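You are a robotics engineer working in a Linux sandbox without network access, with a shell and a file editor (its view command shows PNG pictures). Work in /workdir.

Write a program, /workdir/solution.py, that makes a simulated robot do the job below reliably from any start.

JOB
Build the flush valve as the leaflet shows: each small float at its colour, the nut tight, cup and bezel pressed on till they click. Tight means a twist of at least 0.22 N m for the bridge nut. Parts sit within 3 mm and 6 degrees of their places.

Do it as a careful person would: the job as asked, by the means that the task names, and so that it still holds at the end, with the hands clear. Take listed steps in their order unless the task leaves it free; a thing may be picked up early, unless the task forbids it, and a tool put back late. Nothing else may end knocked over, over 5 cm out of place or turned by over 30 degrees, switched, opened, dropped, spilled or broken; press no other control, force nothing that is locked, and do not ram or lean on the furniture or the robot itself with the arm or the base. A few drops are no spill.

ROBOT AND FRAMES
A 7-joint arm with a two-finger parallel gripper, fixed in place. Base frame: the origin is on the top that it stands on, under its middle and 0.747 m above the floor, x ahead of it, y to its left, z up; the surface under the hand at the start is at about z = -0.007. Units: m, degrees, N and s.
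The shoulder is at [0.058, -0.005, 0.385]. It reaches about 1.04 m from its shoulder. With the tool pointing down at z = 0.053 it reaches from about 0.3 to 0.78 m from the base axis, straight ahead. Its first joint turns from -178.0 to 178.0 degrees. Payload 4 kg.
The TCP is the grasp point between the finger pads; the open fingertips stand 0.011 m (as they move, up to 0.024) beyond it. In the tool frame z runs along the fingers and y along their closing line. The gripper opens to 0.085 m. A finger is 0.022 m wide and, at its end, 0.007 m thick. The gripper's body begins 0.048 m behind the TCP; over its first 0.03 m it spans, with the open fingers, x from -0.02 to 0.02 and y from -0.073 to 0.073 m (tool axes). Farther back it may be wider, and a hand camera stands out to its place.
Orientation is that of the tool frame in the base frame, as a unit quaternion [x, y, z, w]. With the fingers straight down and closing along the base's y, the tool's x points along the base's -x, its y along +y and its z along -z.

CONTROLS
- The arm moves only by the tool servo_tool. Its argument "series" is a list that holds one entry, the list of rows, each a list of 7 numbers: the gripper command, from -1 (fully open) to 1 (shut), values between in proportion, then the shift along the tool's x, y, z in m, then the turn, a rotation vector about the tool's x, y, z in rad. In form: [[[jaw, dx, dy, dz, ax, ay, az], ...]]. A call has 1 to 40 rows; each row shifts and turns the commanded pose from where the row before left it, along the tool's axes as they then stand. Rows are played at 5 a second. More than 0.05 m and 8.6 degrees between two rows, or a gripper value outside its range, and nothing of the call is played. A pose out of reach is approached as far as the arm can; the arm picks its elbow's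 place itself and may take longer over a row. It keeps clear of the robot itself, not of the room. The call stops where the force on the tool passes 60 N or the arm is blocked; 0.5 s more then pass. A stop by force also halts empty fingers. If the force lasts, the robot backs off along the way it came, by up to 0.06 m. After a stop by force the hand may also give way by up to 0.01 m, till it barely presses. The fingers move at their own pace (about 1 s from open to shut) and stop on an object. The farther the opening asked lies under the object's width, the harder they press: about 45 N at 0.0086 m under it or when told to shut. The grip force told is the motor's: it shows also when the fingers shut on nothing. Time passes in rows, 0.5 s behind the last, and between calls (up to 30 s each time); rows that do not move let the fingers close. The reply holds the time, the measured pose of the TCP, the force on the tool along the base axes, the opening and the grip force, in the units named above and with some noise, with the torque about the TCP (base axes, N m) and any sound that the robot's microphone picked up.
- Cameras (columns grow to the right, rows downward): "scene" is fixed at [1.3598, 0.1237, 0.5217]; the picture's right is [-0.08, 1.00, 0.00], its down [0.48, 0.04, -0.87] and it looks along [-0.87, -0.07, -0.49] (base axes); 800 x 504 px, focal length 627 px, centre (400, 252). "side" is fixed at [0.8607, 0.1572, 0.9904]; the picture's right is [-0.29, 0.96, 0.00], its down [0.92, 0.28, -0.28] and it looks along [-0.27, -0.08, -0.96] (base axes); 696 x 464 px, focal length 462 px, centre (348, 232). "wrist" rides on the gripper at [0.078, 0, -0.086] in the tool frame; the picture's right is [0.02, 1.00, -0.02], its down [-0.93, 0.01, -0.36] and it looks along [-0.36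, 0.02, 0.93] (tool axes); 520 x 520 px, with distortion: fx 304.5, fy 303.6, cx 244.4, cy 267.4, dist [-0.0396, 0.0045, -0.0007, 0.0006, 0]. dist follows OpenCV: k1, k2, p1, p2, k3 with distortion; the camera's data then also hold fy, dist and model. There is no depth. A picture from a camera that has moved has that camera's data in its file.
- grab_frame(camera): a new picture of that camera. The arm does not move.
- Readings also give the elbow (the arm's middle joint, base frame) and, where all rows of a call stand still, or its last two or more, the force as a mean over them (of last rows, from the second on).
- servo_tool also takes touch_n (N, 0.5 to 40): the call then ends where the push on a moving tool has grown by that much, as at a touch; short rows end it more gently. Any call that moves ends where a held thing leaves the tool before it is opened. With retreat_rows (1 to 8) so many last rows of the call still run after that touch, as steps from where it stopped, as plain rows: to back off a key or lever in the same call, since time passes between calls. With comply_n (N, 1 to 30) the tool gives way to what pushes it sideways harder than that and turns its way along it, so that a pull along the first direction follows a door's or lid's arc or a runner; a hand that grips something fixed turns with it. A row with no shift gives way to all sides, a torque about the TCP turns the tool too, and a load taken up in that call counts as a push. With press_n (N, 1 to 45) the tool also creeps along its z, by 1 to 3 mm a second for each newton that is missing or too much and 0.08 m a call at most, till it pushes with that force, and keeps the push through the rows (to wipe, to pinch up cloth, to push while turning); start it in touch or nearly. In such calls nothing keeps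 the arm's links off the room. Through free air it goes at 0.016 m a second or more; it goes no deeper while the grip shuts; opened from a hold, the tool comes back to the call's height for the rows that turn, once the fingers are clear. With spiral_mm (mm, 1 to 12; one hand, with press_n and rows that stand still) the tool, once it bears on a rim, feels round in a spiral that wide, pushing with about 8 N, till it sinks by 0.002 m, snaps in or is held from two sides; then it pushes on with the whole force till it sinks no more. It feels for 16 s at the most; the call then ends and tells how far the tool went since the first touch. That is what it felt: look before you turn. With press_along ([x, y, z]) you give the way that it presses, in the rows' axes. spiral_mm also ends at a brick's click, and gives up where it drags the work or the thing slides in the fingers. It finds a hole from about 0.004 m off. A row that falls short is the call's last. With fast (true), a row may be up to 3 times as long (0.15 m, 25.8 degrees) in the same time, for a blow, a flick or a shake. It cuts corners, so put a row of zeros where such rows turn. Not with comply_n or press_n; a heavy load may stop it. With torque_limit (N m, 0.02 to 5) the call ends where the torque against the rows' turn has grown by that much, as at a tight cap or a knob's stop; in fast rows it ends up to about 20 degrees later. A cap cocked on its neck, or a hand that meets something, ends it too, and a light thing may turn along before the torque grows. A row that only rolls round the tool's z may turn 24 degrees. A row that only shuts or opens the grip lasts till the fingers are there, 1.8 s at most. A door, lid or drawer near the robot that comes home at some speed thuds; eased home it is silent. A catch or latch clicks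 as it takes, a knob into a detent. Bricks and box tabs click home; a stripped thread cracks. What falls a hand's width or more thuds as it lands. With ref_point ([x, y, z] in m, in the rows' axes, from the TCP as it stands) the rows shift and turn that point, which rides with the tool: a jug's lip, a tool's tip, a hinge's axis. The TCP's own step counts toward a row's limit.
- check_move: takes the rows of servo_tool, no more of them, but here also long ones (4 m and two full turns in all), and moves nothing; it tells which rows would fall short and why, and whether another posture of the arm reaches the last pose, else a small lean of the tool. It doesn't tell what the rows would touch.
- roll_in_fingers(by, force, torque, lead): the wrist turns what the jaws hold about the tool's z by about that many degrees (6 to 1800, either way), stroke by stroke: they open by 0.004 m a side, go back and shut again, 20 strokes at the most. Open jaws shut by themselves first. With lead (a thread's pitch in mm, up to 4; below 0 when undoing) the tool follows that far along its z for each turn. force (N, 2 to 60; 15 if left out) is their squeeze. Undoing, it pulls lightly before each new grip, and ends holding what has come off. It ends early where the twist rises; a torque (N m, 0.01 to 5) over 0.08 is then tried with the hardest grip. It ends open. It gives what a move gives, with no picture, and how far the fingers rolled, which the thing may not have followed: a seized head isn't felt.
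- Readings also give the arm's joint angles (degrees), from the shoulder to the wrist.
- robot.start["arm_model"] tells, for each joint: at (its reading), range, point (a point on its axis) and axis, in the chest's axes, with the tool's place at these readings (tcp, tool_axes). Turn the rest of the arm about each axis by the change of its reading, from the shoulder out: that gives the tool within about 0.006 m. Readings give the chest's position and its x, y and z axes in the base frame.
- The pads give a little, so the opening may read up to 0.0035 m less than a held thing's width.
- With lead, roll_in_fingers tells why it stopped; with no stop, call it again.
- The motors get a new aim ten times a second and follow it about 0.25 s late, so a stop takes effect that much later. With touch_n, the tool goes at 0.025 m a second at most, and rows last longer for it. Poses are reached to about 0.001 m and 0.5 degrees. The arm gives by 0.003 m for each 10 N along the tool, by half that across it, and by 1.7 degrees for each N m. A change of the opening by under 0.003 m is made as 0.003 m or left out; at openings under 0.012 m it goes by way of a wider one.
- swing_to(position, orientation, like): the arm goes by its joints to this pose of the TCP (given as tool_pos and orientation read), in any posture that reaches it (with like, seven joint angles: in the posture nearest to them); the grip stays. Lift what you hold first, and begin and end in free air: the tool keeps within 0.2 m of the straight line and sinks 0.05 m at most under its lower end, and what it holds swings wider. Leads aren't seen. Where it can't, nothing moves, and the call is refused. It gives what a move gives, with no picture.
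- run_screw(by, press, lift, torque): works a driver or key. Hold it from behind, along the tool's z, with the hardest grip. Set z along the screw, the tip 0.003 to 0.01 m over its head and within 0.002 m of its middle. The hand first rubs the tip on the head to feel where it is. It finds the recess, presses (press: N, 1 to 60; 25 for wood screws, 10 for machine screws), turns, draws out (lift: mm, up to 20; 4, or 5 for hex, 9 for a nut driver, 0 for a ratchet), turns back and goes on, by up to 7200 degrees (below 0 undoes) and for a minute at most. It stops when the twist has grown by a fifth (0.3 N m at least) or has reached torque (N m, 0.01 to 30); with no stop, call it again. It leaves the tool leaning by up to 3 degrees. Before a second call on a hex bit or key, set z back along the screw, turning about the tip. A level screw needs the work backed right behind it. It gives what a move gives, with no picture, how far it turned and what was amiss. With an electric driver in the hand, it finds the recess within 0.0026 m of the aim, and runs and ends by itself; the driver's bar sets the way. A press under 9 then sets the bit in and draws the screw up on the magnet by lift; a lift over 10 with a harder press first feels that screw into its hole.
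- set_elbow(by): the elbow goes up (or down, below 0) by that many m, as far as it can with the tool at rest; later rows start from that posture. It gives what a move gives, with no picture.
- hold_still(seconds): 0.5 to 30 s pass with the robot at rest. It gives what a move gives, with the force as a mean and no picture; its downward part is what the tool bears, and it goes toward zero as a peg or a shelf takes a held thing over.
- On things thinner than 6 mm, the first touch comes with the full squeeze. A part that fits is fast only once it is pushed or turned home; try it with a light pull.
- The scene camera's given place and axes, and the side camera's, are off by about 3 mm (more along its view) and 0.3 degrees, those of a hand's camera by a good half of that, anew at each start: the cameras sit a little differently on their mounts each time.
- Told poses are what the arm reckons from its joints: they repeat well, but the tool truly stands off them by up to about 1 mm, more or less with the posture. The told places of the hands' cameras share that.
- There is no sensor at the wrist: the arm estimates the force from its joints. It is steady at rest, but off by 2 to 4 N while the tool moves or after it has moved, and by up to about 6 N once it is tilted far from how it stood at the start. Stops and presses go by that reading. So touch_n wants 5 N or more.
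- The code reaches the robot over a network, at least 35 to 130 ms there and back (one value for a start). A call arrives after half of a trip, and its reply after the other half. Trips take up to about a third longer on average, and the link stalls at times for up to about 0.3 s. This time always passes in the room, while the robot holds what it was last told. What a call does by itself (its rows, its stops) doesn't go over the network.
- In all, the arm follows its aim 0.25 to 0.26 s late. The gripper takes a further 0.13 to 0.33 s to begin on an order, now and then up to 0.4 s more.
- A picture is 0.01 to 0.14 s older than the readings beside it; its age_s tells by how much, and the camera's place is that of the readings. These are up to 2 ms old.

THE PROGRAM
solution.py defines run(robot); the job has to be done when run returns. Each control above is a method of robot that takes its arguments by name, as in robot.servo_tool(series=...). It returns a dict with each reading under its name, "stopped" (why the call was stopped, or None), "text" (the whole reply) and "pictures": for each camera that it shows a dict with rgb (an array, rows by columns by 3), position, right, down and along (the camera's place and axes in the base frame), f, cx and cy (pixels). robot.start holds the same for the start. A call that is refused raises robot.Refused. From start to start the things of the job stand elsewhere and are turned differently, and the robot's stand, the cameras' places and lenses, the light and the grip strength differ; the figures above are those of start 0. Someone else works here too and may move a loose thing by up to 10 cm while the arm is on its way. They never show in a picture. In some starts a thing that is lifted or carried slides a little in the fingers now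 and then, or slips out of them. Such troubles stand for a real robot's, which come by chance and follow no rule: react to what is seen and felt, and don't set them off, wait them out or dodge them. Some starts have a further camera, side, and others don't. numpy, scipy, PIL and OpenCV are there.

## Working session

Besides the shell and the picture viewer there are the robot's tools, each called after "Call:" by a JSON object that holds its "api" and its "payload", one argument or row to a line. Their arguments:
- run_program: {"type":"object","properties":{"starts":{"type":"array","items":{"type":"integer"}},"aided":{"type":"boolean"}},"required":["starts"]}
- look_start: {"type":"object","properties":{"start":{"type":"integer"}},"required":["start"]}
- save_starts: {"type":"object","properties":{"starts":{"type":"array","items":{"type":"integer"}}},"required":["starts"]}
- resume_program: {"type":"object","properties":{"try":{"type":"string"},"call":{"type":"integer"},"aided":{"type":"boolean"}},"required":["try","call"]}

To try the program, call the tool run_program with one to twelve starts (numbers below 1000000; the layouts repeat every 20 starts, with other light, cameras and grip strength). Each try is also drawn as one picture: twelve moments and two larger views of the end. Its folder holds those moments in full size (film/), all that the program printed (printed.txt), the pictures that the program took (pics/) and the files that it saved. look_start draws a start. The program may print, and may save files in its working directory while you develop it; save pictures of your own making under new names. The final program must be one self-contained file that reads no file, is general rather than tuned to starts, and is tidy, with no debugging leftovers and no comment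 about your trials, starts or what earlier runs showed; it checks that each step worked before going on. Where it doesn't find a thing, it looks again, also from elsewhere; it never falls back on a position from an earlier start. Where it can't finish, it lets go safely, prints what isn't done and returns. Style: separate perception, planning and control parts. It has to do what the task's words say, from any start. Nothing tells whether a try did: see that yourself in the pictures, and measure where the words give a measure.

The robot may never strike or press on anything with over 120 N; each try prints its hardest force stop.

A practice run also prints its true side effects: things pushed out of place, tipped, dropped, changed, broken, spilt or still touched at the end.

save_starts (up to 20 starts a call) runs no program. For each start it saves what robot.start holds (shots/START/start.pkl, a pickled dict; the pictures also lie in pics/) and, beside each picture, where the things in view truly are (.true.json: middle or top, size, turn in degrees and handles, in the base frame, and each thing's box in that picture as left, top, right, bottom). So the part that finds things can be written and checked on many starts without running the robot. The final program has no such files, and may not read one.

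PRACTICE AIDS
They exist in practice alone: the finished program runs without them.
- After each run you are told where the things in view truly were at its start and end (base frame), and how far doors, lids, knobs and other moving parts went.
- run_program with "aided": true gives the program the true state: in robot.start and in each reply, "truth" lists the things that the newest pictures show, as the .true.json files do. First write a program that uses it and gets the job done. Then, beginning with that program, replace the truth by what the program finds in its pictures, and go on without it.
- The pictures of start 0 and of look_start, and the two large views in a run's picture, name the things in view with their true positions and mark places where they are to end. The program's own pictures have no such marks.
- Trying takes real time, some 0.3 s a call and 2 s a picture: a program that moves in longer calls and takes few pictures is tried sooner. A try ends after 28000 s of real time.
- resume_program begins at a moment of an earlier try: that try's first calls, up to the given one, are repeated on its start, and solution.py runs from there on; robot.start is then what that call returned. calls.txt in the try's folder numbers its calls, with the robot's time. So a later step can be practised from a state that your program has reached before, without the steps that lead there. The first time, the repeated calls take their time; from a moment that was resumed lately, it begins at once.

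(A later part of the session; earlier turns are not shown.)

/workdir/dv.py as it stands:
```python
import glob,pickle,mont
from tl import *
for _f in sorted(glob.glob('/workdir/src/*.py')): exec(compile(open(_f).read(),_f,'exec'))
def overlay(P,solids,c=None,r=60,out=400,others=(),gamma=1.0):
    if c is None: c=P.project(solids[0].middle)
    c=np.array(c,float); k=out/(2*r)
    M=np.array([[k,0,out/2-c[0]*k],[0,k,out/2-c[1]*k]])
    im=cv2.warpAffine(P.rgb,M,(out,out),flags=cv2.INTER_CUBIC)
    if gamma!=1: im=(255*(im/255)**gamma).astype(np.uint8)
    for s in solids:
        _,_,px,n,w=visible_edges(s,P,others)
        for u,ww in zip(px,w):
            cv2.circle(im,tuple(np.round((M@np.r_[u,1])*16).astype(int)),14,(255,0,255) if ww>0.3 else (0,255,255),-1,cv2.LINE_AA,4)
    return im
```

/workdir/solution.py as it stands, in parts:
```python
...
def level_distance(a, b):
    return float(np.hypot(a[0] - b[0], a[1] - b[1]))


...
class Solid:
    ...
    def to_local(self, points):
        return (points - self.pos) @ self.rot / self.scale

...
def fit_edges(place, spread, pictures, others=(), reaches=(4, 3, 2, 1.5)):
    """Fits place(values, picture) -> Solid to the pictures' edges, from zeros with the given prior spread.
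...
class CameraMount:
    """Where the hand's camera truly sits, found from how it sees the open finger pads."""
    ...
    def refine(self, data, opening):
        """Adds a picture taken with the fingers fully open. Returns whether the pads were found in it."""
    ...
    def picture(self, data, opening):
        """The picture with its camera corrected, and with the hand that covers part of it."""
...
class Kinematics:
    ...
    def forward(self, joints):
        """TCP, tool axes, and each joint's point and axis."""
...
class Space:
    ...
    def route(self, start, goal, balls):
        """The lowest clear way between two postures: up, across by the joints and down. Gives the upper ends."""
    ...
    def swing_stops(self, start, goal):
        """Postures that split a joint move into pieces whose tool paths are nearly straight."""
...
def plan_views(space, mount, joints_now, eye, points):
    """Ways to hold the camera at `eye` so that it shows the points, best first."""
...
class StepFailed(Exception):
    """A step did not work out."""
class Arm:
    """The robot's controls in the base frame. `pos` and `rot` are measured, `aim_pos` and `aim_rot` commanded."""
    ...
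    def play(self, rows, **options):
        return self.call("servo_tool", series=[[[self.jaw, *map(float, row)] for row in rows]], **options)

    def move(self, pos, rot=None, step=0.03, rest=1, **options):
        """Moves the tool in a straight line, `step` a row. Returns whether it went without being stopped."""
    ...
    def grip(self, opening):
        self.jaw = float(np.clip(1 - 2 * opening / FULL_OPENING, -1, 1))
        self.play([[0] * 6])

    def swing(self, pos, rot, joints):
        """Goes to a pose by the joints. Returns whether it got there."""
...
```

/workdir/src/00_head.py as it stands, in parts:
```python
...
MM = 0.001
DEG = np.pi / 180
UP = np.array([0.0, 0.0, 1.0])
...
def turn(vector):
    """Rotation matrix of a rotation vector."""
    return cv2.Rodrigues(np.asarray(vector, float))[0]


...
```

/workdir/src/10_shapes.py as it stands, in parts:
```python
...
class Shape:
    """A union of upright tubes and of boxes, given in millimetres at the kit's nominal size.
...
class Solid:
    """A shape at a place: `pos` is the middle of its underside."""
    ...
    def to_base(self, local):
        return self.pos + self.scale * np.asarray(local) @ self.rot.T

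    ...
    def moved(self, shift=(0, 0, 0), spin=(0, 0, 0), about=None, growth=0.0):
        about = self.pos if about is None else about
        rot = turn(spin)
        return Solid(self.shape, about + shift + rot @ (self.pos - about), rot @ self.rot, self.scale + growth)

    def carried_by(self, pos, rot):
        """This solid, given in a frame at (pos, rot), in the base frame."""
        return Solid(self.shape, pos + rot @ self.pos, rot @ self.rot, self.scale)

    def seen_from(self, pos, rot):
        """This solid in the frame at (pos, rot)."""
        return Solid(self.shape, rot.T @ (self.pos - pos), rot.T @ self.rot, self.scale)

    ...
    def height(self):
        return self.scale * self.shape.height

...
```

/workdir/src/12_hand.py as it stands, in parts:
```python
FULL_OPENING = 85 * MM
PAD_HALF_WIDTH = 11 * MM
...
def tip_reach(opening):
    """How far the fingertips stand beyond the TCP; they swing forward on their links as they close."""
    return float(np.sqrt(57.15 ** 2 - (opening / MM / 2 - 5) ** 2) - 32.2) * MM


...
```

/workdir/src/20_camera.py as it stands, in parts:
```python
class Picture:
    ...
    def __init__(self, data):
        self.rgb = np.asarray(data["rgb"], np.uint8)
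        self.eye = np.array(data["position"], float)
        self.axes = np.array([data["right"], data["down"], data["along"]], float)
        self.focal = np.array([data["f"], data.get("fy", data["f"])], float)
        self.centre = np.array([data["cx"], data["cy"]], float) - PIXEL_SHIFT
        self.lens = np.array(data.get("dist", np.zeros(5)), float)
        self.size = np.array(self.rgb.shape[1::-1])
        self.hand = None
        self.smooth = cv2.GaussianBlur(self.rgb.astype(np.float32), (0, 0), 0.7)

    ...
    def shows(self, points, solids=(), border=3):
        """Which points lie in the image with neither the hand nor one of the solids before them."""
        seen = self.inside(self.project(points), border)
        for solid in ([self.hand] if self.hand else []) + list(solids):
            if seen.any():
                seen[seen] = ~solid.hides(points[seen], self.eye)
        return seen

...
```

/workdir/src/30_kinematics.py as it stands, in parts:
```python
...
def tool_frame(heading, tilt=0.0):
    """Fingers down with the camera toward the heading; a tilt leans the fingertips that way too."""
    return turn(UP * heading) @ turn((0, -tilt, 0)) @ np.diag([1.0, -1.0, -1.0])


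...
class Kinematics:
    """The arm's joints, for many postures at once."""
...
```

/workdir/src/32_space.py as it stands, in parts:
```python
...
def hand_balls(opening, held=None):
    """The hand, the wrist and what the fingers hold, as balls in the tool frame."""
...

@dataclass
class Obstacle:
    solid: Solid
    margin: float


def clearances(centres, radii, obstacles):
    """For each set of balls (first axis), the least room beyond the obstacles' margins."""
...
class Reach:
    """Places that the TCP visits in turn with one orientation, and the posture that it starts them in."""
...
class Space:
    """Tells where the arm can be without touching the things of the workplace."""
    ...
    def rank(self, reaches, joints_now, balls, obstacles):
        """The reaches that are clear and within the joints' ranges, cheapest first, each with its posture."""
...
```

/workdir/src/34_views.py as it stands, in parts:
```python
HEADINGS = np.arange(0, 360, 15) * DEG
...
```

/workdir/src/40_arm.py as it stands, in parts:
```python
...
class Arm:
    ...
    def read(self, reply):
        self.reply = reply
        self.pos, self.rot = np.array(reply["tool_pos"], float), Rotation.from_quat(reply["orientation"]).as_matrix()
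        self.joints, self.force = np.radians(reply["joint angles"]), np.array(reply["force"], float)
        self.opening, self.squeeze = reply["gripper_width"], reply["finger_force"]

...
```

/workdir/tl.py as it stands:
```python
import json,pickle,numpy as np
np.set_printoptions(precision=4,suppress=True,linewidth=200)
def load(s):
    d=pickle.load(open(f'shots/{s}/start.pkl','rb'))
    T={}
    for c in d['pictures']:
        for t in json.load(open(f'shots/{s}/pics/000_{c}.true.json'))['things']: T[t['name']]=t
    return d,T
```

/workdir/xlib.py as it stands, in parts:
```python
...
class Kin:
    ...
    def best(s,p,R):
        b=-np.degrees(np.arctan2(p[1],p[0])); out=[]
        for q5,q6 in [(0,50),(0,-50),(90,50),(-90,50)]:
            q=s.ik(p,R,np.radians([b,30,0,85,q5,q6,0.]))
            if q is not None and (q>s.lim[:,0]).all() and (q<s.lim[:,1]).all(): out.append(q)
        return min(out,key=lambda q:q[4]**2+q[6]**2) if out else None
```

View /workdir/v/a.png

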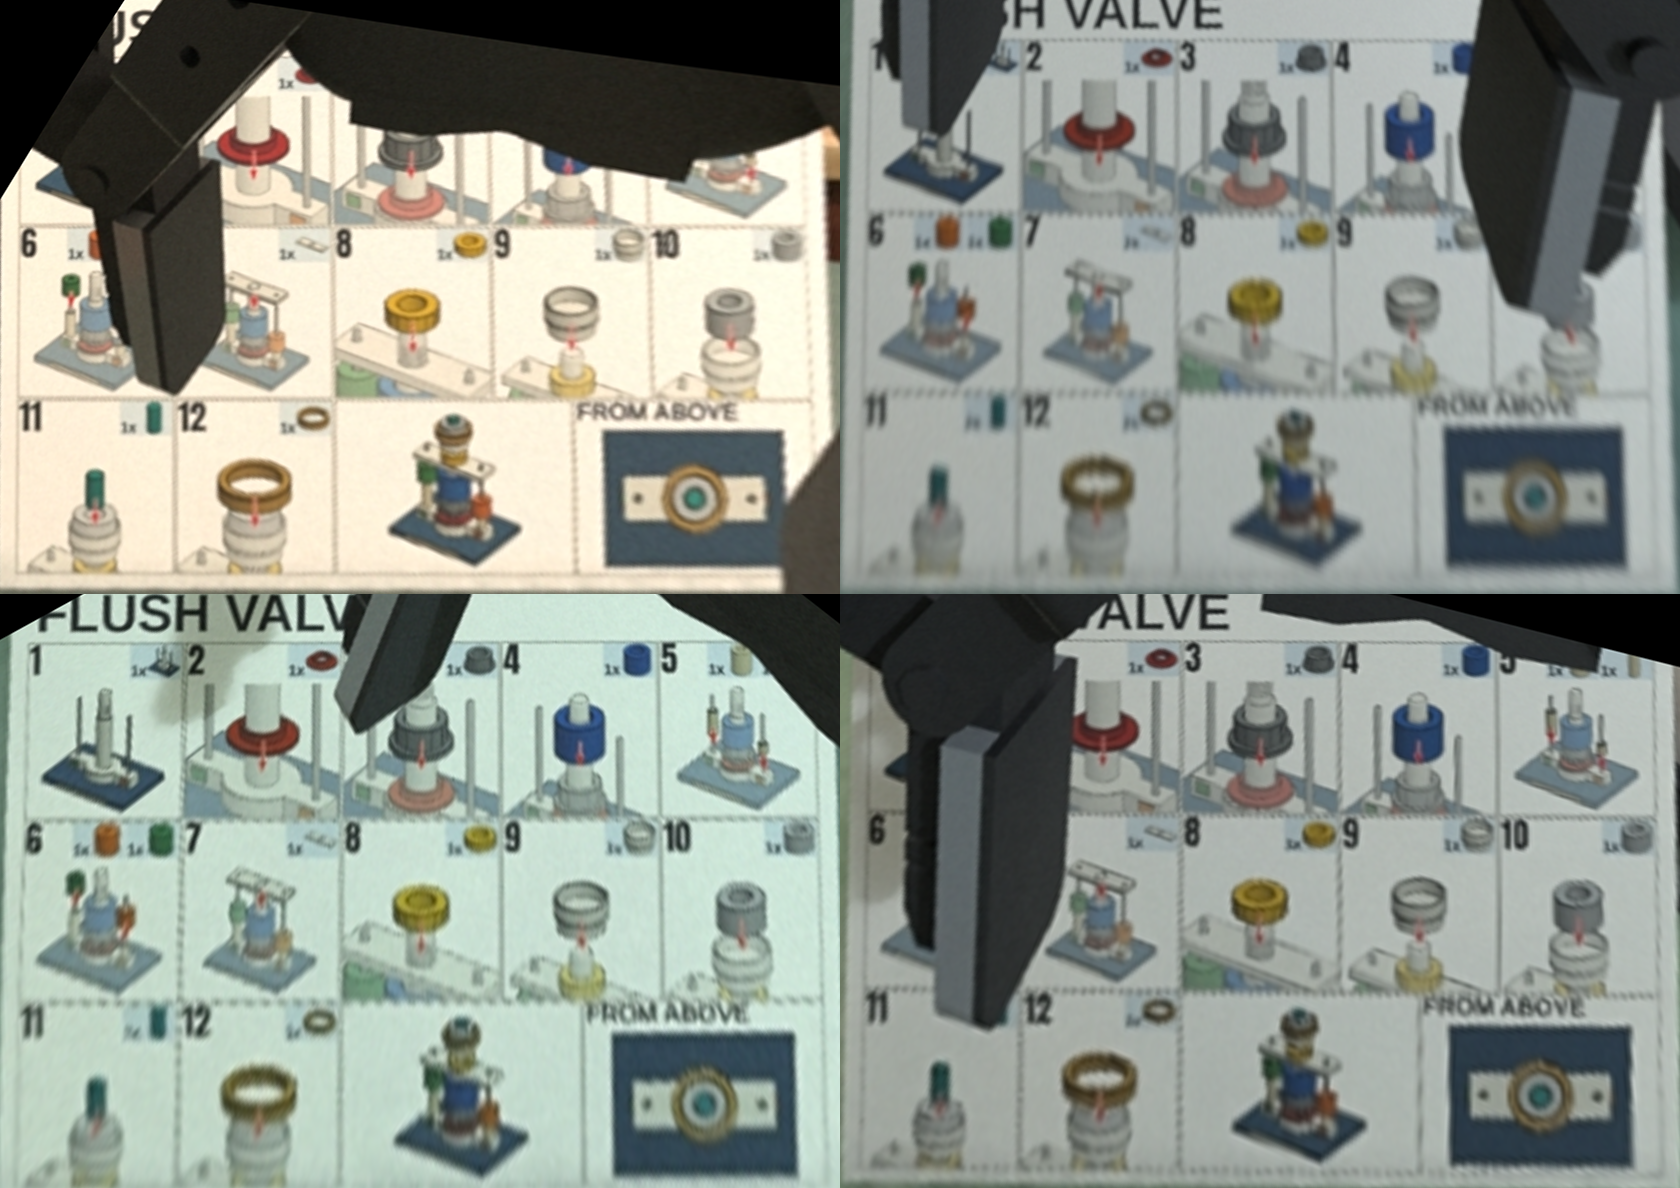

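```bash
cd /workdir && cat > src/11_kit.py <<'E'


@dataclass(eq=False)
class Part:
    """A part of the kit. Its sizes are millimetres at the kit's nominal size.

    post: what it goes onto, the tube or the rod at a colour mark. entry and seat: the height of its underside
    over the body's where it first meets the valve, and where it ends. width and grip_height: how wide it is
    where the pads take it, and how far down on it they reach. best_tilt: the hand's tilt that suits it best.
    """
    name: str
    shape: Shape
    colour: tuple
    post: str
    entry: float
    seat: float
    width: float
    grip_height: float
    best_tilt: float = 30 * DEG
    fastening: str = "loose"

    @property
    def is_round(self):
        return not len(self.shape.boxes)


def turned(*tubes, **further):
    return Shape(tubes=[(0, 0, *tube) for tube in tubes], **further)


ROD_OFFSET, ROD_TOP, SHOULDER_TOP, NECK_TOP = 50, 136.5, 123, 168
BODY = Shape(
    tubes=[(0, 0, 0, 31, 13, 30), (0, 0, 0, 13, 30, SHOULDER_TOP, 1.5), (0, 0, 0, 10, SHOULDER_TOP, NECK_TOP, 3),
           (-ROD_OFFSET, 0, 0, 3, 29, ROD_TOP, 1.8), (ROD_OFFSET, 0, 0, 3, 29, ROD_TOP, 1.8)],
    boxes=[(-79, 79, -59, 59, 0, 13, 3), (-62, 62, -12, 12, 13, 29, 2)])
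BRIDGE = Shape(boxes=[(-62, 62, -19, 19, 0, 9)], circles=[(0, 0, 9, 10.7), (-50, 0, 9, 3.7), (50, 0, 9, 3.7)])
PARTS = [
    Part("valve seal", turned((13.7, 28, 0, 4), (13.7, 18, 4, 13)), (200, 70, 65), "tube", NECK_TOP, 30, 36, 5.5),
    Part("valve piston", turned((13.7, 27, 0, 5), (13.7, 22, 5, 26)), (140, 145, 155), "tube", NECK_TOP, 43, 44, 8),
    Part("main float", turned((13.7, 26, 0, 40)), (65, 120, 200), "tube", NECK_TOP, 69, 52, 16),
    Part("short float stop", turned((3.5, 8, 0, 20)), (235, 230, 210), "orange", ROD_TOP, 29, 16, 5),
    Part("long float stop", turned((3.5, 8, 0, 46)), (235, 230, 210), "green", ROD_TOP, 29, 16, 20),
    Part("full flush float", turned((3.5, 15, 0, 28)), (235, 140, 70), "orange", ROD_TOP, 49, 30, 8),
    Part("half flush float", turned((3.5, 15, 0, 28)), (85, 160, 100), "green", ROD_TOP, 75, 30, 8),
    Part("valve bridge", BRIDGE, (235, 235, 235), "tube", NECK_TOP, SHOULDER_TOP, 38, 2.5, 0),
    Part("bridge nut", turned((10.4, 20, 0, 14)), (245, 215, 90), "tube", NECK_TOP, 132, 40, 3, 0, "screwed"),
    Part("button cup", turned((0, 21, 0, 15), (21, 24, 15, 30)), (235, 235, 235), "tube", NECK_TOP, 156, 48, 13, 0, "pressed"),
    Part("ring button", turned((9.6, 20.2, 0, 26)), (110, 110, 110), "tube", 186, 171, 40.4, 14),
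    Part("centre button", turned((0, 8.75, 0, 34)), (60, 150, 160), "tube", 197, 171, 17.5, 21),
    Part("button bezel", turned((24.5, 28.5, 0, 12), (21.3, 28, 12, 15)), (215, 180, 80), "tube", 197, 174, 57, 3, 0, "pressed"),
]
LEAFLET = Shape(boxes=[(-210, 210, 0, 297, -1, 0)])
LEAFLET_SLOPE = 62 * DEG
ROBOT_STAND = Shape(boxes=[(-130, 130, -130, 210, 0, 100)], tubes=[(60, 0, 0, 50, 100, 430), (-30, 160, 0, 32, 100, 900)])
TRAY_FLOOR, TRAY_RIM = 3.8 * MM, 13 * MM


def tray_rim(half_width, half_length):
    """The four walls of a tray."""
    x, y, top = half_width / MM, half_length / MM, TRAY_RIM / MM
    return Shape(boxes=[(-x, x, -y, 5 - y, 0, top), (-x, x, y - 5, y, 0, top), (-x, 5 - x, -y, y, 0, top), (x - 5, x, -y, y, 0, top)])
E
cat > src/14_place.py <<'E'


class Workplace:
    """What is known of the things on the table."""

    def __init__(self):
        self.table_z, self.scale = -7 * MM, 1.0
        self.body, self.posts = None, {"tube": 0}
        self.loose, self.fitted = {}, []
        self.trays, self.fixtures = [], [Obstacle(Solid(ROBOT_STAND, np.zeros(3)), 0.02)]

    def seat(self, part, height=None):
        """The part on its post, at its seat or at another height."""
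        spot = np.array([self.posts[part.post], 0, part.seat if height is None else height]) * MM
        return Solid(part.shape, self.body.to_base(spot), self.body.rot, self.scale)

    def valve(self):
        return ([self.body] if self.body else []) + [self.seat(part) for part in self.fitted]

    def obstacles(self, without=None, valve_margin=8 * MM):
        return (self.fixtures + [Obstacle(tray, 2 * MM) for tray in self.trays]
                + [Obstacle(solid, valve_margin) for solid in self.valve()]
                + [Obstacle(solid, 3 * MM) for part, solid in self.loose.items() if part is not without])
E
python3 - <<'E'
import re
s=open('/workdir/src/32_space.py').read()
blk='''@dataclass
class Obstacle:
    solid: Solid
    margin: float


'''
s=s.replace(blk,'')
open('/workdir/src/32_space.py','w').write(s)
p=open('/workdir/src/14_place.py').read()
p=p.replace('\n\nclass Workplace','\n\n'+blk+'class Workplace',1)
open('/workdir/src/14_place.py','w').write(p)
E
cat > src/36_grasps.py <<'E'


TILTS = np.array([-30, -20, -10, 0, 10, 20, 30, 38, 45]) * DEG
PICK_GAP, RELEASE_GAP, HOVER = 6 * MM, 4 * MM, 0.08


def jaw_opening(part, scale, gap=0.0):
    return min(part.width * MM * scale + 2 * gap, FULL_OPENING)


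def working_hand(part, scale, gap):
    """The room that the hand takes up between holding the part and standing open around it."""
    return np.unique(np.r_[hand_balls(jaw_opening(part, scale)), hand_balls(jaw_opening(part, scale, gap))], axis=0)


def holding(part, scale, tilt):
    """The upright part in the tool frame when a hand with that tilt takes it."""
    rot, side = tool_frame(0, tilt), np.copysign(PAD_HALF_WIDTH, tilt)
    corner = rot @ (-side, 0, tip_reach(jaw_opening(part, scale)))
    foot = corner + (side * (np.cos(tilt) - abs(np.sin(tilt))), 0, -part.grip_height * MM * scale)
    return Solid(part.shape, foot, scale=scale).seen_from(np.zeros(3), rot)


def tool_pose(grasp, solid):
    """The tool's pose that puts what it holds at the solid's place."""
    rot = solid.rot @ grasp.rot.T
    return solid.pos - rot @ grasp.pos, rot


def spun(part, solid):
    """The solid turned about its axis in the ways that leave it looking the same."""
    return [solid.moved(spin=solid.axis * angle) for angle in (HEADINGS if part.is_round else (0, np.pi))]


def plan_placings(space, joints_now, part, grasp):
    """Ways to put a held part on its post, best first.

    Each path has two places to sight the post from, the place over it and the lowest that the hand can reach.
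    """
    place, reaches = space.place, []
    balls, obstacles = working_hand(part, place.scale, RELEASE_GAP), place.obstacles(part, 2 * MM)
    lifts = np.append(np.arange(part.entry - part.seat + 5, 0, -3), 0) * MM * place.scale
    for seat in spun(part, place.seat(part)):
        pos, rot = tool_pose(grasp, seat)
        room = np.minimum.accumulate(space.room(pos + lifts[:, None] * UP, rot, balls, obstacles))
        engaged = lifts < max(lifts[0] - 15 * MM, MM)
        for least in (0.0, 3 * MM):
            if (engaged & (room > least)).any():
                slide, over = lifts[room > least].min(), pos + lifts[0] * UP
                back, aside = np.cross(rot[:, 1], UP), rot[:, 1]
                sights = [over + 0.015 * UP + 0.05 * back + side * 0.04 * aside for side in (-1, 1)]
                reaches.append(Reach(np.array([*sights, over, pos + slide * UP]), rot, (slide / 0.035) ** 2, grasp=grasp))
    return space.rank(reaches, joints_now, balls, obstacles)


def plan_picks(space, joints_now, part):
    """Ways to take a loose part that also let the hand put it on its post, best first."""
    place, reaches = space.place, []
    for tilt in TILTS:
        grasp = holding(part, place.scale, tilt)
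        placings = plan_placings(space, joints_now, part, grasp)
        for solid in spun(part, place.loose[part]) if placings else ():
            pos, rot = tool_pose(grasp, solid)
            cost = placings[0].cost + abs(tilt - part.best_tilt) / (15 * DEG)
            reaches.append(Reach(pos + np.linspace(HOVER, 0, 5)[:, None] * UP, rot, cost, grasp=grasp))
    return space.rank(reaches, joints_now, working_hand(part, place.scale, PICK_GAP), place.obstacles(part))
E
cat > truthplace.py <<'E'

def from_truth(pl,T,first=True):
    def sol(n,sh,sc=1.0): t=T[n]; return Solid(sh,np.array([*t['centre'][:2],t['foot_top_z'][0]]),turn(UP*t['yaw']*DEG),sc)
    if first:
        b=T['flush valve body']; pl.scale=sum(b['size'])/(0.16+0.12+0.168); pl.table_z=b['foot_top_z'][0]
        pl.posts.update(green=-50,orange=50)
        if 'flush valve leaflet' in T:
            L=sol('flush valve leaflet',LEAFLET); pl.fixtures.append(Obstacle(Solid(LEAFLET,L.to_base([0,-.0965,.002]),L.rot@turn([LEAFLET_SLOPE,0,0])),0.015))
        for n in ('float tray','button tray'):
            if n in T: pl.trays.append(sol(n,tray_rim(T[n]['size'][0]/2,T[n]['size'][1]/2)))
    pl.body=sol('flush valve body',BODY,pl.scale)
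    for p in PARTS:
        if p.name in T and p not in pl.fitted: pl.loose[p]=sol(p.name,p.shape,pl.scale)
E
cat > p1.py <<'E'
from dv import *
import time,sys
exec(open('truthplace.py').read())
for s in map(int,sys.argv[1:]):
    d,T=load(s); pl=Workplace(); from_truth(pl,T); K=Kinematics(d); S=Space(K,pl); q=np.radians(d['joint angles']); out=[]; t=time.time()
    for p in PARTS:
        if p not in pl.loose: out.append('   ?   ')
        else:
            R=plan_picks(S,q,p)
            if not R: out.append(' NONE  ')
            else:
                r=R[0]; P=plan_placings(S,r.joints,p,r.grasp)[0]; q=P.joints
                tilt=np.degrees(np.arcsin(r.rot[2,0])); slide=(P.grasp.carried_by(P.path[-1],P.rot).pos[2]-pl.seat(p).pos[2])/MM
                out.append('%3.0f/%2.0f/%2.0f'%(tilt,slide,r.cost))
            del pl.loose[p]
        pl.fitted.append(p)
    print('%2d'%s,' '.join(out),'%.0fs'%(time.time()-t))
E
python3 p1.py 0 1
```

```text
 0  38/ 0/ 7  38/ 0/ 4  30/ 0/ 3  30/-0/ 6  10/28/ 6  30/ 0/ 3  30/27/ 4 -20/-0/ 5   0/ 5/ 3  10/ 0/ 2  NONE    30/13/ 3   0/10/ 4 34s
 1  30/35/ 7  30/23/ 4  30/ 0/ 3  30/ 0/ 9  30/ 0/ 6  30/-0/ 5  30/ 0/ 4 -20/-0/ 6   0/ 5/ 3  20/ 0/ 3  NONE    30/12/ 3   0/ 9/ 4 40s
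```

```bash
cd /workdir && python3 - <<'E'
s=open('src/36_grasps.py').read()
s=s.replace("""    lifts = np.append(np.arange(part.entry - part.seat + 5, 0, -3), 0) * MM * place.scale
""","""    lifts = np.linspace(1, 0, 24) ** 1.5 * (part.entry - part.seat + 5) * MM * place.scale
    engaged = lifts <= (lifts[0] - 13 * MM if part.fastening == "loose" else 0)
""").replace("""        engaged = lifts < max(lifts[0] - 15 * MM, MM)
""","")
open('src/36_grasps.py','w').write(s)
s=open('src/11_kit.py').read()
s=s.replace("186, 171, 40.4, 14)","186, 171, 40.4, 15)")
open('src/11_kit.py','w').write(s)
E
cat > dbg.py <<'E'

import pickle, time
np.set_printoptions(precision=2, suppress=True, linewidth=200)
_log = open('log.txt', 'w'); _pics = []
def D(*a): print(*a, file=_log, flush=True)
_n = [0]
_call = Arm.call
def call(self, control, **k):
    r = _call(self, control, **k); _n[0] += 1
    extra = {a: b for a, b in k.items() if a not in ('series', 'position', 'orientation', 'like')}
    txt = [l for l in r['text'].split('\n') if l and not l.startswith(('time_s', 'tool_pos', 'orientation', 'force', 'moment', 'gripper_width', 'finger_force', 'joint ang', 'elbow', 'chest', 'truth'))]
    D('  #%d' % _n[0], control[:5], extra or '', 'p', self.pos / MM, 'err', (self.pos - self.aim_pos) / MM, 'F', self.force, 'M', np.array(r['moment']), 'w %.1f/%.0f' % (self.opening / MM, self.squeeze), r['stopped'] or '', ' | '.join(txt)[:400])
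    return r
Arm.call = call
TRUTH = {}
def frame(self, camera):
    r = self.robot.grab_frame(camera=camera); _n[0] += 1
    TRUTH.update({t['name']: t for t in r.get('truth') or []})
    with open('pics.pkl', 'ab') as f: pickle.dump((_n[0], camera, r['pictures'][camera], self.opening, dict(TRUTH), getattr(self, 'tag', '')), f)
    D('  #%d' % _n[0], 'picture', camera, getattr(self, 'tag', ''))
    return r['pictures'][camera]
Arm.frame = frame
E
cat > e5.py <<'E'

class Fitter:
    def __init__(self, robot):
        self.arm, self.place = Arm(robot), Workplace()
        self.space = Space(Kinematics(robot.start), self.place)
        self.mount = CameraMount(robot.start["pictures"]["wrist"], self.arm.pos, self.arm.rot)
        self.mount.refine(robot.start["pictures"]["wrist"], self.arm.opening)
        self.held = None
    def look(self, tag=''):
        self.arm.tag = tag
        return self.mount.picture(self.arm.frame("wrist"), self.arm.opening)
    def travel(self, reach):
        A, S, K = self.arm, self.space, self.space.kinematics
        ro = S.route(A.joints, reach.joints, hand_balls(A.opening, self.held))
        if ro is None: raise StepFailed('no route')
        p = K.forward(np.array(ro))[0]
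        if np.linalg.norm(p[0] - A.pos) > 0.008: A.move(p[0])
        for q in S.swing_stops(A.joints, ro[1]):
            p, R_, _, _ = K.forward(q[None])
            if not A.swing(p[0], R_[0], q): raise StepFailed('swing failed')
        if not A.move(reach.path[0], reach.rot): raise StepFailed('move')
    def settle(self, pos, rot, tol=0.25*MM):
        A = self.arm; A.move(pos + 6*MM*UP, rot)
        for h in (3*MM, 0):
            e = (A.pos - pos) * (1, 1, 0)
            A.move(np.r_[A.aim_pos[:2], pos[2] + h] - (e if h == 0 else 0), rot, step=2*MM)
        for _ in range(3):
            e = (A.pos - pos) * (1, 1, 0)
            if np.linalg.norm(e) < tol: break
            A.move(A.aim_pos - e - 0.3*MM*UP, rot)
    def pick(self, part):
        A, pl = self.arm, self.place
        for _ in range(4):
            r = plan_picks(self.space, A.joints, part)[0]
            D('pick', part.name, 'tilt %.0f' % np.degrees(np.arcsin(r.rot[2, 0])))
            A.grip(jaw_opening(part, pl.scale, PICK_GAP)); self.travel(r)
            P1 = self.look('hover ' + part.name); old = pl.loose[part]
            if level_distance(TRUTH[part.name]['centre'], old.pos) > 0.006: D('MOVED'); from_truth(pl, TRUTH, False); continue
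            A.move(r.path[-1] + UP * (old.height - part.grip_height * MM + 0.008)); P2 = self.look('low ' + part.name)
            if level_distance(TRUTH[part.name]['centre'], old.pos) > 0.006: D('MOVED LOW'); from_truth(pl, TRUTH, False); continue
            break
        sp = [2*MM, 2*MM, 1*MM, 2*DEG if not part.is_round else 1e-6]
        f = fit_edges(lambda v, _: old.moved(v[:3], UP * v[3]), sp, [P1, P2]); s = old.moved(f.values[:3], UP * f.values[3])
        D('fit', f.values / MM, f.spread / MM, 'sup %.2f' % f.support)
        s = min(spun(part, s), key=lambda c: np.abs(tool_pose(r.grasp, c)[1] - r.rot).sum())
        pos, rot = tool_pose(r.grasp, s)
        A.move(np.r_[pos[:2], A.aim_pos[2]], rot)
        if not A.move(pos, rot, step=4*MM, touch_n=10): raise StepFailed('touch')
        e = A.pos - pos
        if np.linalg.norm(e) > 0.4*MM: A.move(A.aim_pos - e)
        A.grip(jaw_opening(part, pl.scale) - 5*MM)
        D('width %.1f nominal %.1f' % (A.opening / MM, part.width * pl.scale))
        P3 = self.look('shut ' + part.name)
        f = fit_edges(lambda v, _: s.moved(v[:3], UP * v[3]), [1*MM, 1*MM, 0.1*MM, sp[3]], [P3]); s = s.moved(f.values[:3], UP * f.values[3])
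        D('shut fit', f.values / MM, f.spread / MM, 'sup %.2f' % f.support)
        self.held = s.seen_from(P3.hand.pos, P3.hand.rot); D('held', self.held.pos / MM, 'planned', r.grasp.pos / MM)
        self.in_hand(P3, False)
        if not A.move(A.aim_pos + HOVER * UP, step=0.015): raise StepFailed('lift')
        del pl.loose[part]
    def in_hand(self, P, use=True):
        h = self.held; side = np.cross((0, 1, 0), h.axis)
        def at(v): return h.moved(v[0] * side + (0, v[1], 0) + v[2] * h.axis, (0, v[3], 0) + v[4] * side, h.middle)
        for sp in ([3*MM, 1*MM, 3*MM, 5*DEG, 1*DEG], [0.3*MM, 0.3*MM, 0.1*MM, 0.1*DEG, 0.1*DEG]):
            f = fit_edges(lambda v, p: at(v).carried_by(p.hand.pos, p.hand.rot), sp, [P])
            D('   in hand', f.values[:3] / MM, f.values[3:] / DEG, 'sd', f.spread[:3] / MM, f.spread[3:] / DEG, 'sup %.2f' % f.support)
    def put(self, part):
        A, pl = self.arm, self.place
        for _ in range(3):
            r = plan_placings(self.space, A.joints, part, self.held)[0]
            self.travel(r); P1 = self.look('sight ' + part.name); self.in_hand(P1)
            if level_distance(TRUTH['flush valve body']['centre'], pl.body.pos) > 0.006: D('BODY MOVED'); from_truth(pl, TRUTH, False); pl.loose.pop(part, 0); continue
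            A.move(r.path[1]); P2 = self.look('sight ' + part.name); self.in_hand(P2)
            break
        b = pl.body; top = pl.seat(part, part.entry).pos
        def at(v): return b.moved(v[:3], v[3:], top)
        for P in (P1, P2): P.held = self.held.carried_by(P.hand.pos, P.hand.rot)
        for PP in ([P1], [P2], [P1, P2]):
            f = fit_edges(lambda v, _: at(v), [2*MM, 2*MM, 1*MM, 0.2*DEG, 0.2*DEG, 1*DEG], PP, pl.valve()[1:])
            D('body fit', f.values[:3] / MM, f.values[3:] / DEG, 'sd', f.spread[:3] / MM, 'sup %.2f' % f.support)
        b2 = at(f.values); pl.body = b.moved(f.values[:3], UP * f.values[5], top)
        now = self.held.carried_by(A.pos, A.rot)
        seat = min(spun(part, pl.seat(part)), key=lambda c: np.abs(c.rot - now.rot).sum())
        pos, rot = tool_pose(self.held, seat)
        over = pos + UP * (part.entry - part.seat + 3) * MM * pl.scale; slide = (part.entry - part.seat + 5) * MM * pl.scale - (r.path[2] - r.path[3])[2]
        A.move(np.r_[over[:2], A.aim_pos[2]], rot); self.settle(over, rot)
        P = self.look('over ' + part.name); self.in_hand(P); D('over err', (A.pos - over) / MM, 'slide %.0f' % (slide / MM))
        def height(): return pl.body.to_local(self.held.carried_by(A.pos, A.rot).pos) / MM
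        ok = A.move(np.r_[A.aim_pos[:2], pos[2] + slide - (4*MM if slide < 0.5*MM else 0)], step=3*MM, touch_n=7)
        D('lowered', ok, 'part at', height())
        P = self.look('down ' + part.name); self.in_hand(P)
        if not ok and height()[2] > part.seat + slide / MM + 4 and part.fastening == 'loose':
            A.play([[0] * 6] * 10, press_n=8, spiral_mm=3, press_along=list(-A.rot[2])); D('spiral', height())
            ok = A.move(np.r_[A.aim_pos[:2], pos[2] + slide], step=3*MM, touch_n=7); D('lowered', ok, 'part at', height())
        if part.fastening == 'pressed':
            for n in (15, 30, 45):
                A.play([[0] * 6] * 10, press_n=n, press_along=list(-A.rot[2])); D('pressed', height())
                if 'click' in A.reply['text']: break
        A.grip(jaw_opening(part, pl.scale, RELEASE_GAP)); P = self.look('open ' + part.name); D(TRUTH[part.name])
        if part.fastening == 'screwed':
            for k in range(5):
                A.call('roll_in_fingers', by=720, force=20, torque=0.3, lead=1.5); P = self.look('roll'); D(height(), TRUTH[part.name], TRUTH['flush valve body'])
                if 'twist' in A.reply['text'] and 'no stop' not in A.reply['text']: break
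        self.held = None
        A.move(np.r_[A.aim_pos[:2], over[2] + 0.02], step=0.015); pl.fitted.append(part)
        self.look('after ' + part.name); t = TRUTH[part.name]
        print(part.name, 'ends', pl.body.to_local(np.array([*t['centre'][:2], t['foot_top_z'][0]])) / MM, 'tilt', t['tilt']); D(t)

def run(robot):
    F = Fitter(robot); A, pl = F.arm, F.place
    TRUTH.update({t['name']: t for t in robot.start['truth']}); from_truth(pl, TRUTH); pickle.dump(robot.start, open('start.pkl', 'wb'))
    A.move(np.r_[A.pos[:2], 0.42]); pics = []
    for b in np.array([-45, 0, 45]) * DEG * (1 if A.pos[1] < 0 else -1):
        u = np.array([np.cos(b), np.sin(b), 0]); F.travel(plan_views(F.space, F.mount, A.joints, 0.52 * u + 0.55 * UP, np.array([0.62 * u]))[0]); F.look('over')
    pl.__init__(); from_truth(pl, TRUTH); D(len(pl.trays), len(pl.fixtures), len(pl.loose), pl.scale)
    for part in PARTS:
        try:
            F.pick(part); F.put(part)
        except StepFailed as e:
            print(part.name, 'failed', e); F.look('failed'); D(TRUTH[part.name]); return
E
sed -i 's/        self.hand = None$/        self.hand = self.held = None/; s/for solid in (\[self.hand\] if self.hand else \[\]) + list(solids):/for solid in filter(None, [self.hand, self.held, *solids]):/' src/20_camera.py
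cat src/*.py truthplace.py dbg.py e5.py > solution.py; python3 p1.py 0
```

```text
 0  38/ 0/ 7  38/ 0/ 4  30/ 0/ 3  30/-0/ 6   0/18/ 7  30/ 0/ 3  30/24/ 4 -20/-0/ 5   0/ 0/ 6  10/ 0/ 2  30/ 6/ 4  30/11/ 3   0/ 0/ 4 36s
```

Call:
{"api": "run_program", "payload": {
  "starts": [0,1],
  "aided": true
}}

```text
start 0: the program ran to its end; ended at 36 s after 25 calls; force stops 0; side effects: flush seal is still touched; picture: runs/006_start0/film.png
truly, at the start (base frame, m): flush valve body middle [0.599, 0.032, 0.074], turned -130.0 degrees; valve seal middle [0.857, -0.123, 0.003], turned 142.0 degrees; valve piston middle [0.277, 0.209, 0.009], turned -69.0 degrees; main float middle [0.789, -0.04, 0.016], turned 149.0 degrees; long float stop middle [0.426, 0.266, 0.019], turned 138.0 degrees; half flush float middle [0.659, -0.186, 0.01], turned -45.0 degrees; short float stop middle [0.721, -0.121, 0.006], turned 167.0 degrees; full flush float middle [0.736, -0.255, 0.01], turned 147.0 degrees; valve bridge middle [0.276, 0.108, 0.001], turned -37.0 degrees; ring button middle [0.413, 0.193, 0.009], turned 120.0 degrees; centre button middle [0.722, -0.16, 0.013], turned -21.0 degrees; bridge nut middle [0.358, 0.118, 0.003], turned -59.0 degrees; button cup middle [0.789, -0.177, 0.011], turned 69.0 degrees; button bezel middle [0.339, 0.291, 0.004], turned -25.0 degrees; flush valve leaflet middle [0.408, -0.29, 0.125], turned 145.0 degrees
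truly, at the end (base frame, m): flush valve body middle [0.599, 0.032, 0.074], turned -130.0 degrees; valve seal middle [0.857, -0.123, 0.079], turned 144.0 degrees; valve piston middle [0.277, 0.209, 0.009], turned -69.0 degrees; main float middle [0.789, -0.04, 0.016], turned 149.0 degrees; long float stop middle [0.426, 0.266, 0.019], turned 138.0 degrees; half flush float middle [0.659, -0.186, 0.01], turned -45.0 degrees; short float stop middle [0.721, -0.121, 0.006], turned 167.0 degrees; full flush float middle [0.736, -0.255, 0.01], turned 147.0 degrees; valve bridge middle [0.276, 0.108, 0.001], turned -37.0 degrees; ring button middle [0.413, 0.193, 0.009], turned 120.0 degrees; centre button middle [0.722, -0.16, 0.013], turned -21.0 degrees; bridge nut middle [0.358, 0.118, 0.003], turned -59.0 degrees; button cup middle [0.789, -0.177, 0.011], turned 69.0 degrees; button bezel middle [0.339, 0.291, 0.004], turned -25.0 degrees; float tray middle [0.76, -0.167, -0.002], turned 142.0 degrees; yellow t-shirt middle [0.808, -0.451, 0.024], its own corners (two of the hem, then the upper outer ends) [[0.746, -0.402, -0.006], [0.805, -0.443, -0.006], [0.78, -0.557, -0.006], [0.818, -0.357, -0.006]], the middle of its top edge [0.856, -0.523, -0.003], 20% lying open
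valve seal failed swing failed

start 1: the program ran to its end; ended at 146 s after 88 calls; force stops 0; side effects: flush float is still touched; picture: runs/006_start1/film.png
truly, at the start (base frame, m): flush valve body middle [0.519, -0.114, 0.077], turned -86.0 degrees; valve seal middle [0.841, -0.283, 0.009], turned 129.0 degrees; valve piston middle [0.754, -0.216, 0.015], turned -155.0 degrees; main float middle [0.343, 0.15, 0.022], turned 180.0 degrees; long float stop middle [0.513, 0.128, 0.024], turned 69.0 degrees; half flush float middle [0.683, -0.377, 0.016], turned 127.0 degrees; short float stop middle [0.693, -0.218, 0.012], turned -29.0 degrees; full flush float middle [0.611, -0.321, 0.016], turned 121.0 degrees; valve bridge middle [0.292, 0.029, 0.007], turned -56.0 degrees; ring button middle [0.445, 0.057, 0.015], turned 107.0 degrees; centre button middle [0.685, -0.269, 0.019], turned -165.0 degrees; bridge nut middle [0.367, 0.064, 0.009], turned -109.0 degrees; button cup middle [0.755, -0.353, 0.017], turned -2.0 degrees; button bezel middle [0.419, 0.208, 0.01], turned -131.0 degrees; flush valve leaflet middle [0.372, -0.338, 0.131], turned 122.0 degrees; float tray middle [0.735, -0.301, 0.005], turned 129.0 degrees
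truly, at the end (base frame, m): flush valve body middle [0.519, -0.114, 0.077], turned -86.0 degrees; valve seal middle [0.519, -0.114, 0.034], turned 61.0 degrees; valve piston middle [0.519, -0.113, 0.053], turned 169.0 degrees; main float middle [0.343, 0.151, 0.119], turned 180.0 degrees; long float stop middle [0.513, 0.128, 0.024], turned 69.0 degrees; half flush float middle [0.683, -0.377, 0.016], turned 127.0 degrees; short float stop middle [0.693, -0.218, 0.012], turned -29.0 degrees; full flush float middle [0.611, -0.321, 0.016], turned 121.0 degrees; valve bridge middle [0.292, 0.029, 0.007], turned -56.0 degrees; ring button middle [0.445, 0.057, 0.015], turned 107.0 degrees; centre button middle [0.685, -0.269, 0.019], turned -165.0 degrees; bridge nut middle [0.367, 0.064, 0.009], turned -109.0 degrees; button cup middle [0.755, -0.353, 0.017], turned -2.0 degrees; button bezel middle [0.419, 0.208, 0.01], turned -131.0 degrees; button tray middle [0.383, 0.109, 0.005], turned 121.0 degrees
valve seal ends [ 0.58  0.45 32.62] tilt 0
valve piston ends [-0.37  0.6  44.8 ] tilt 0
main float failed swing failed
```

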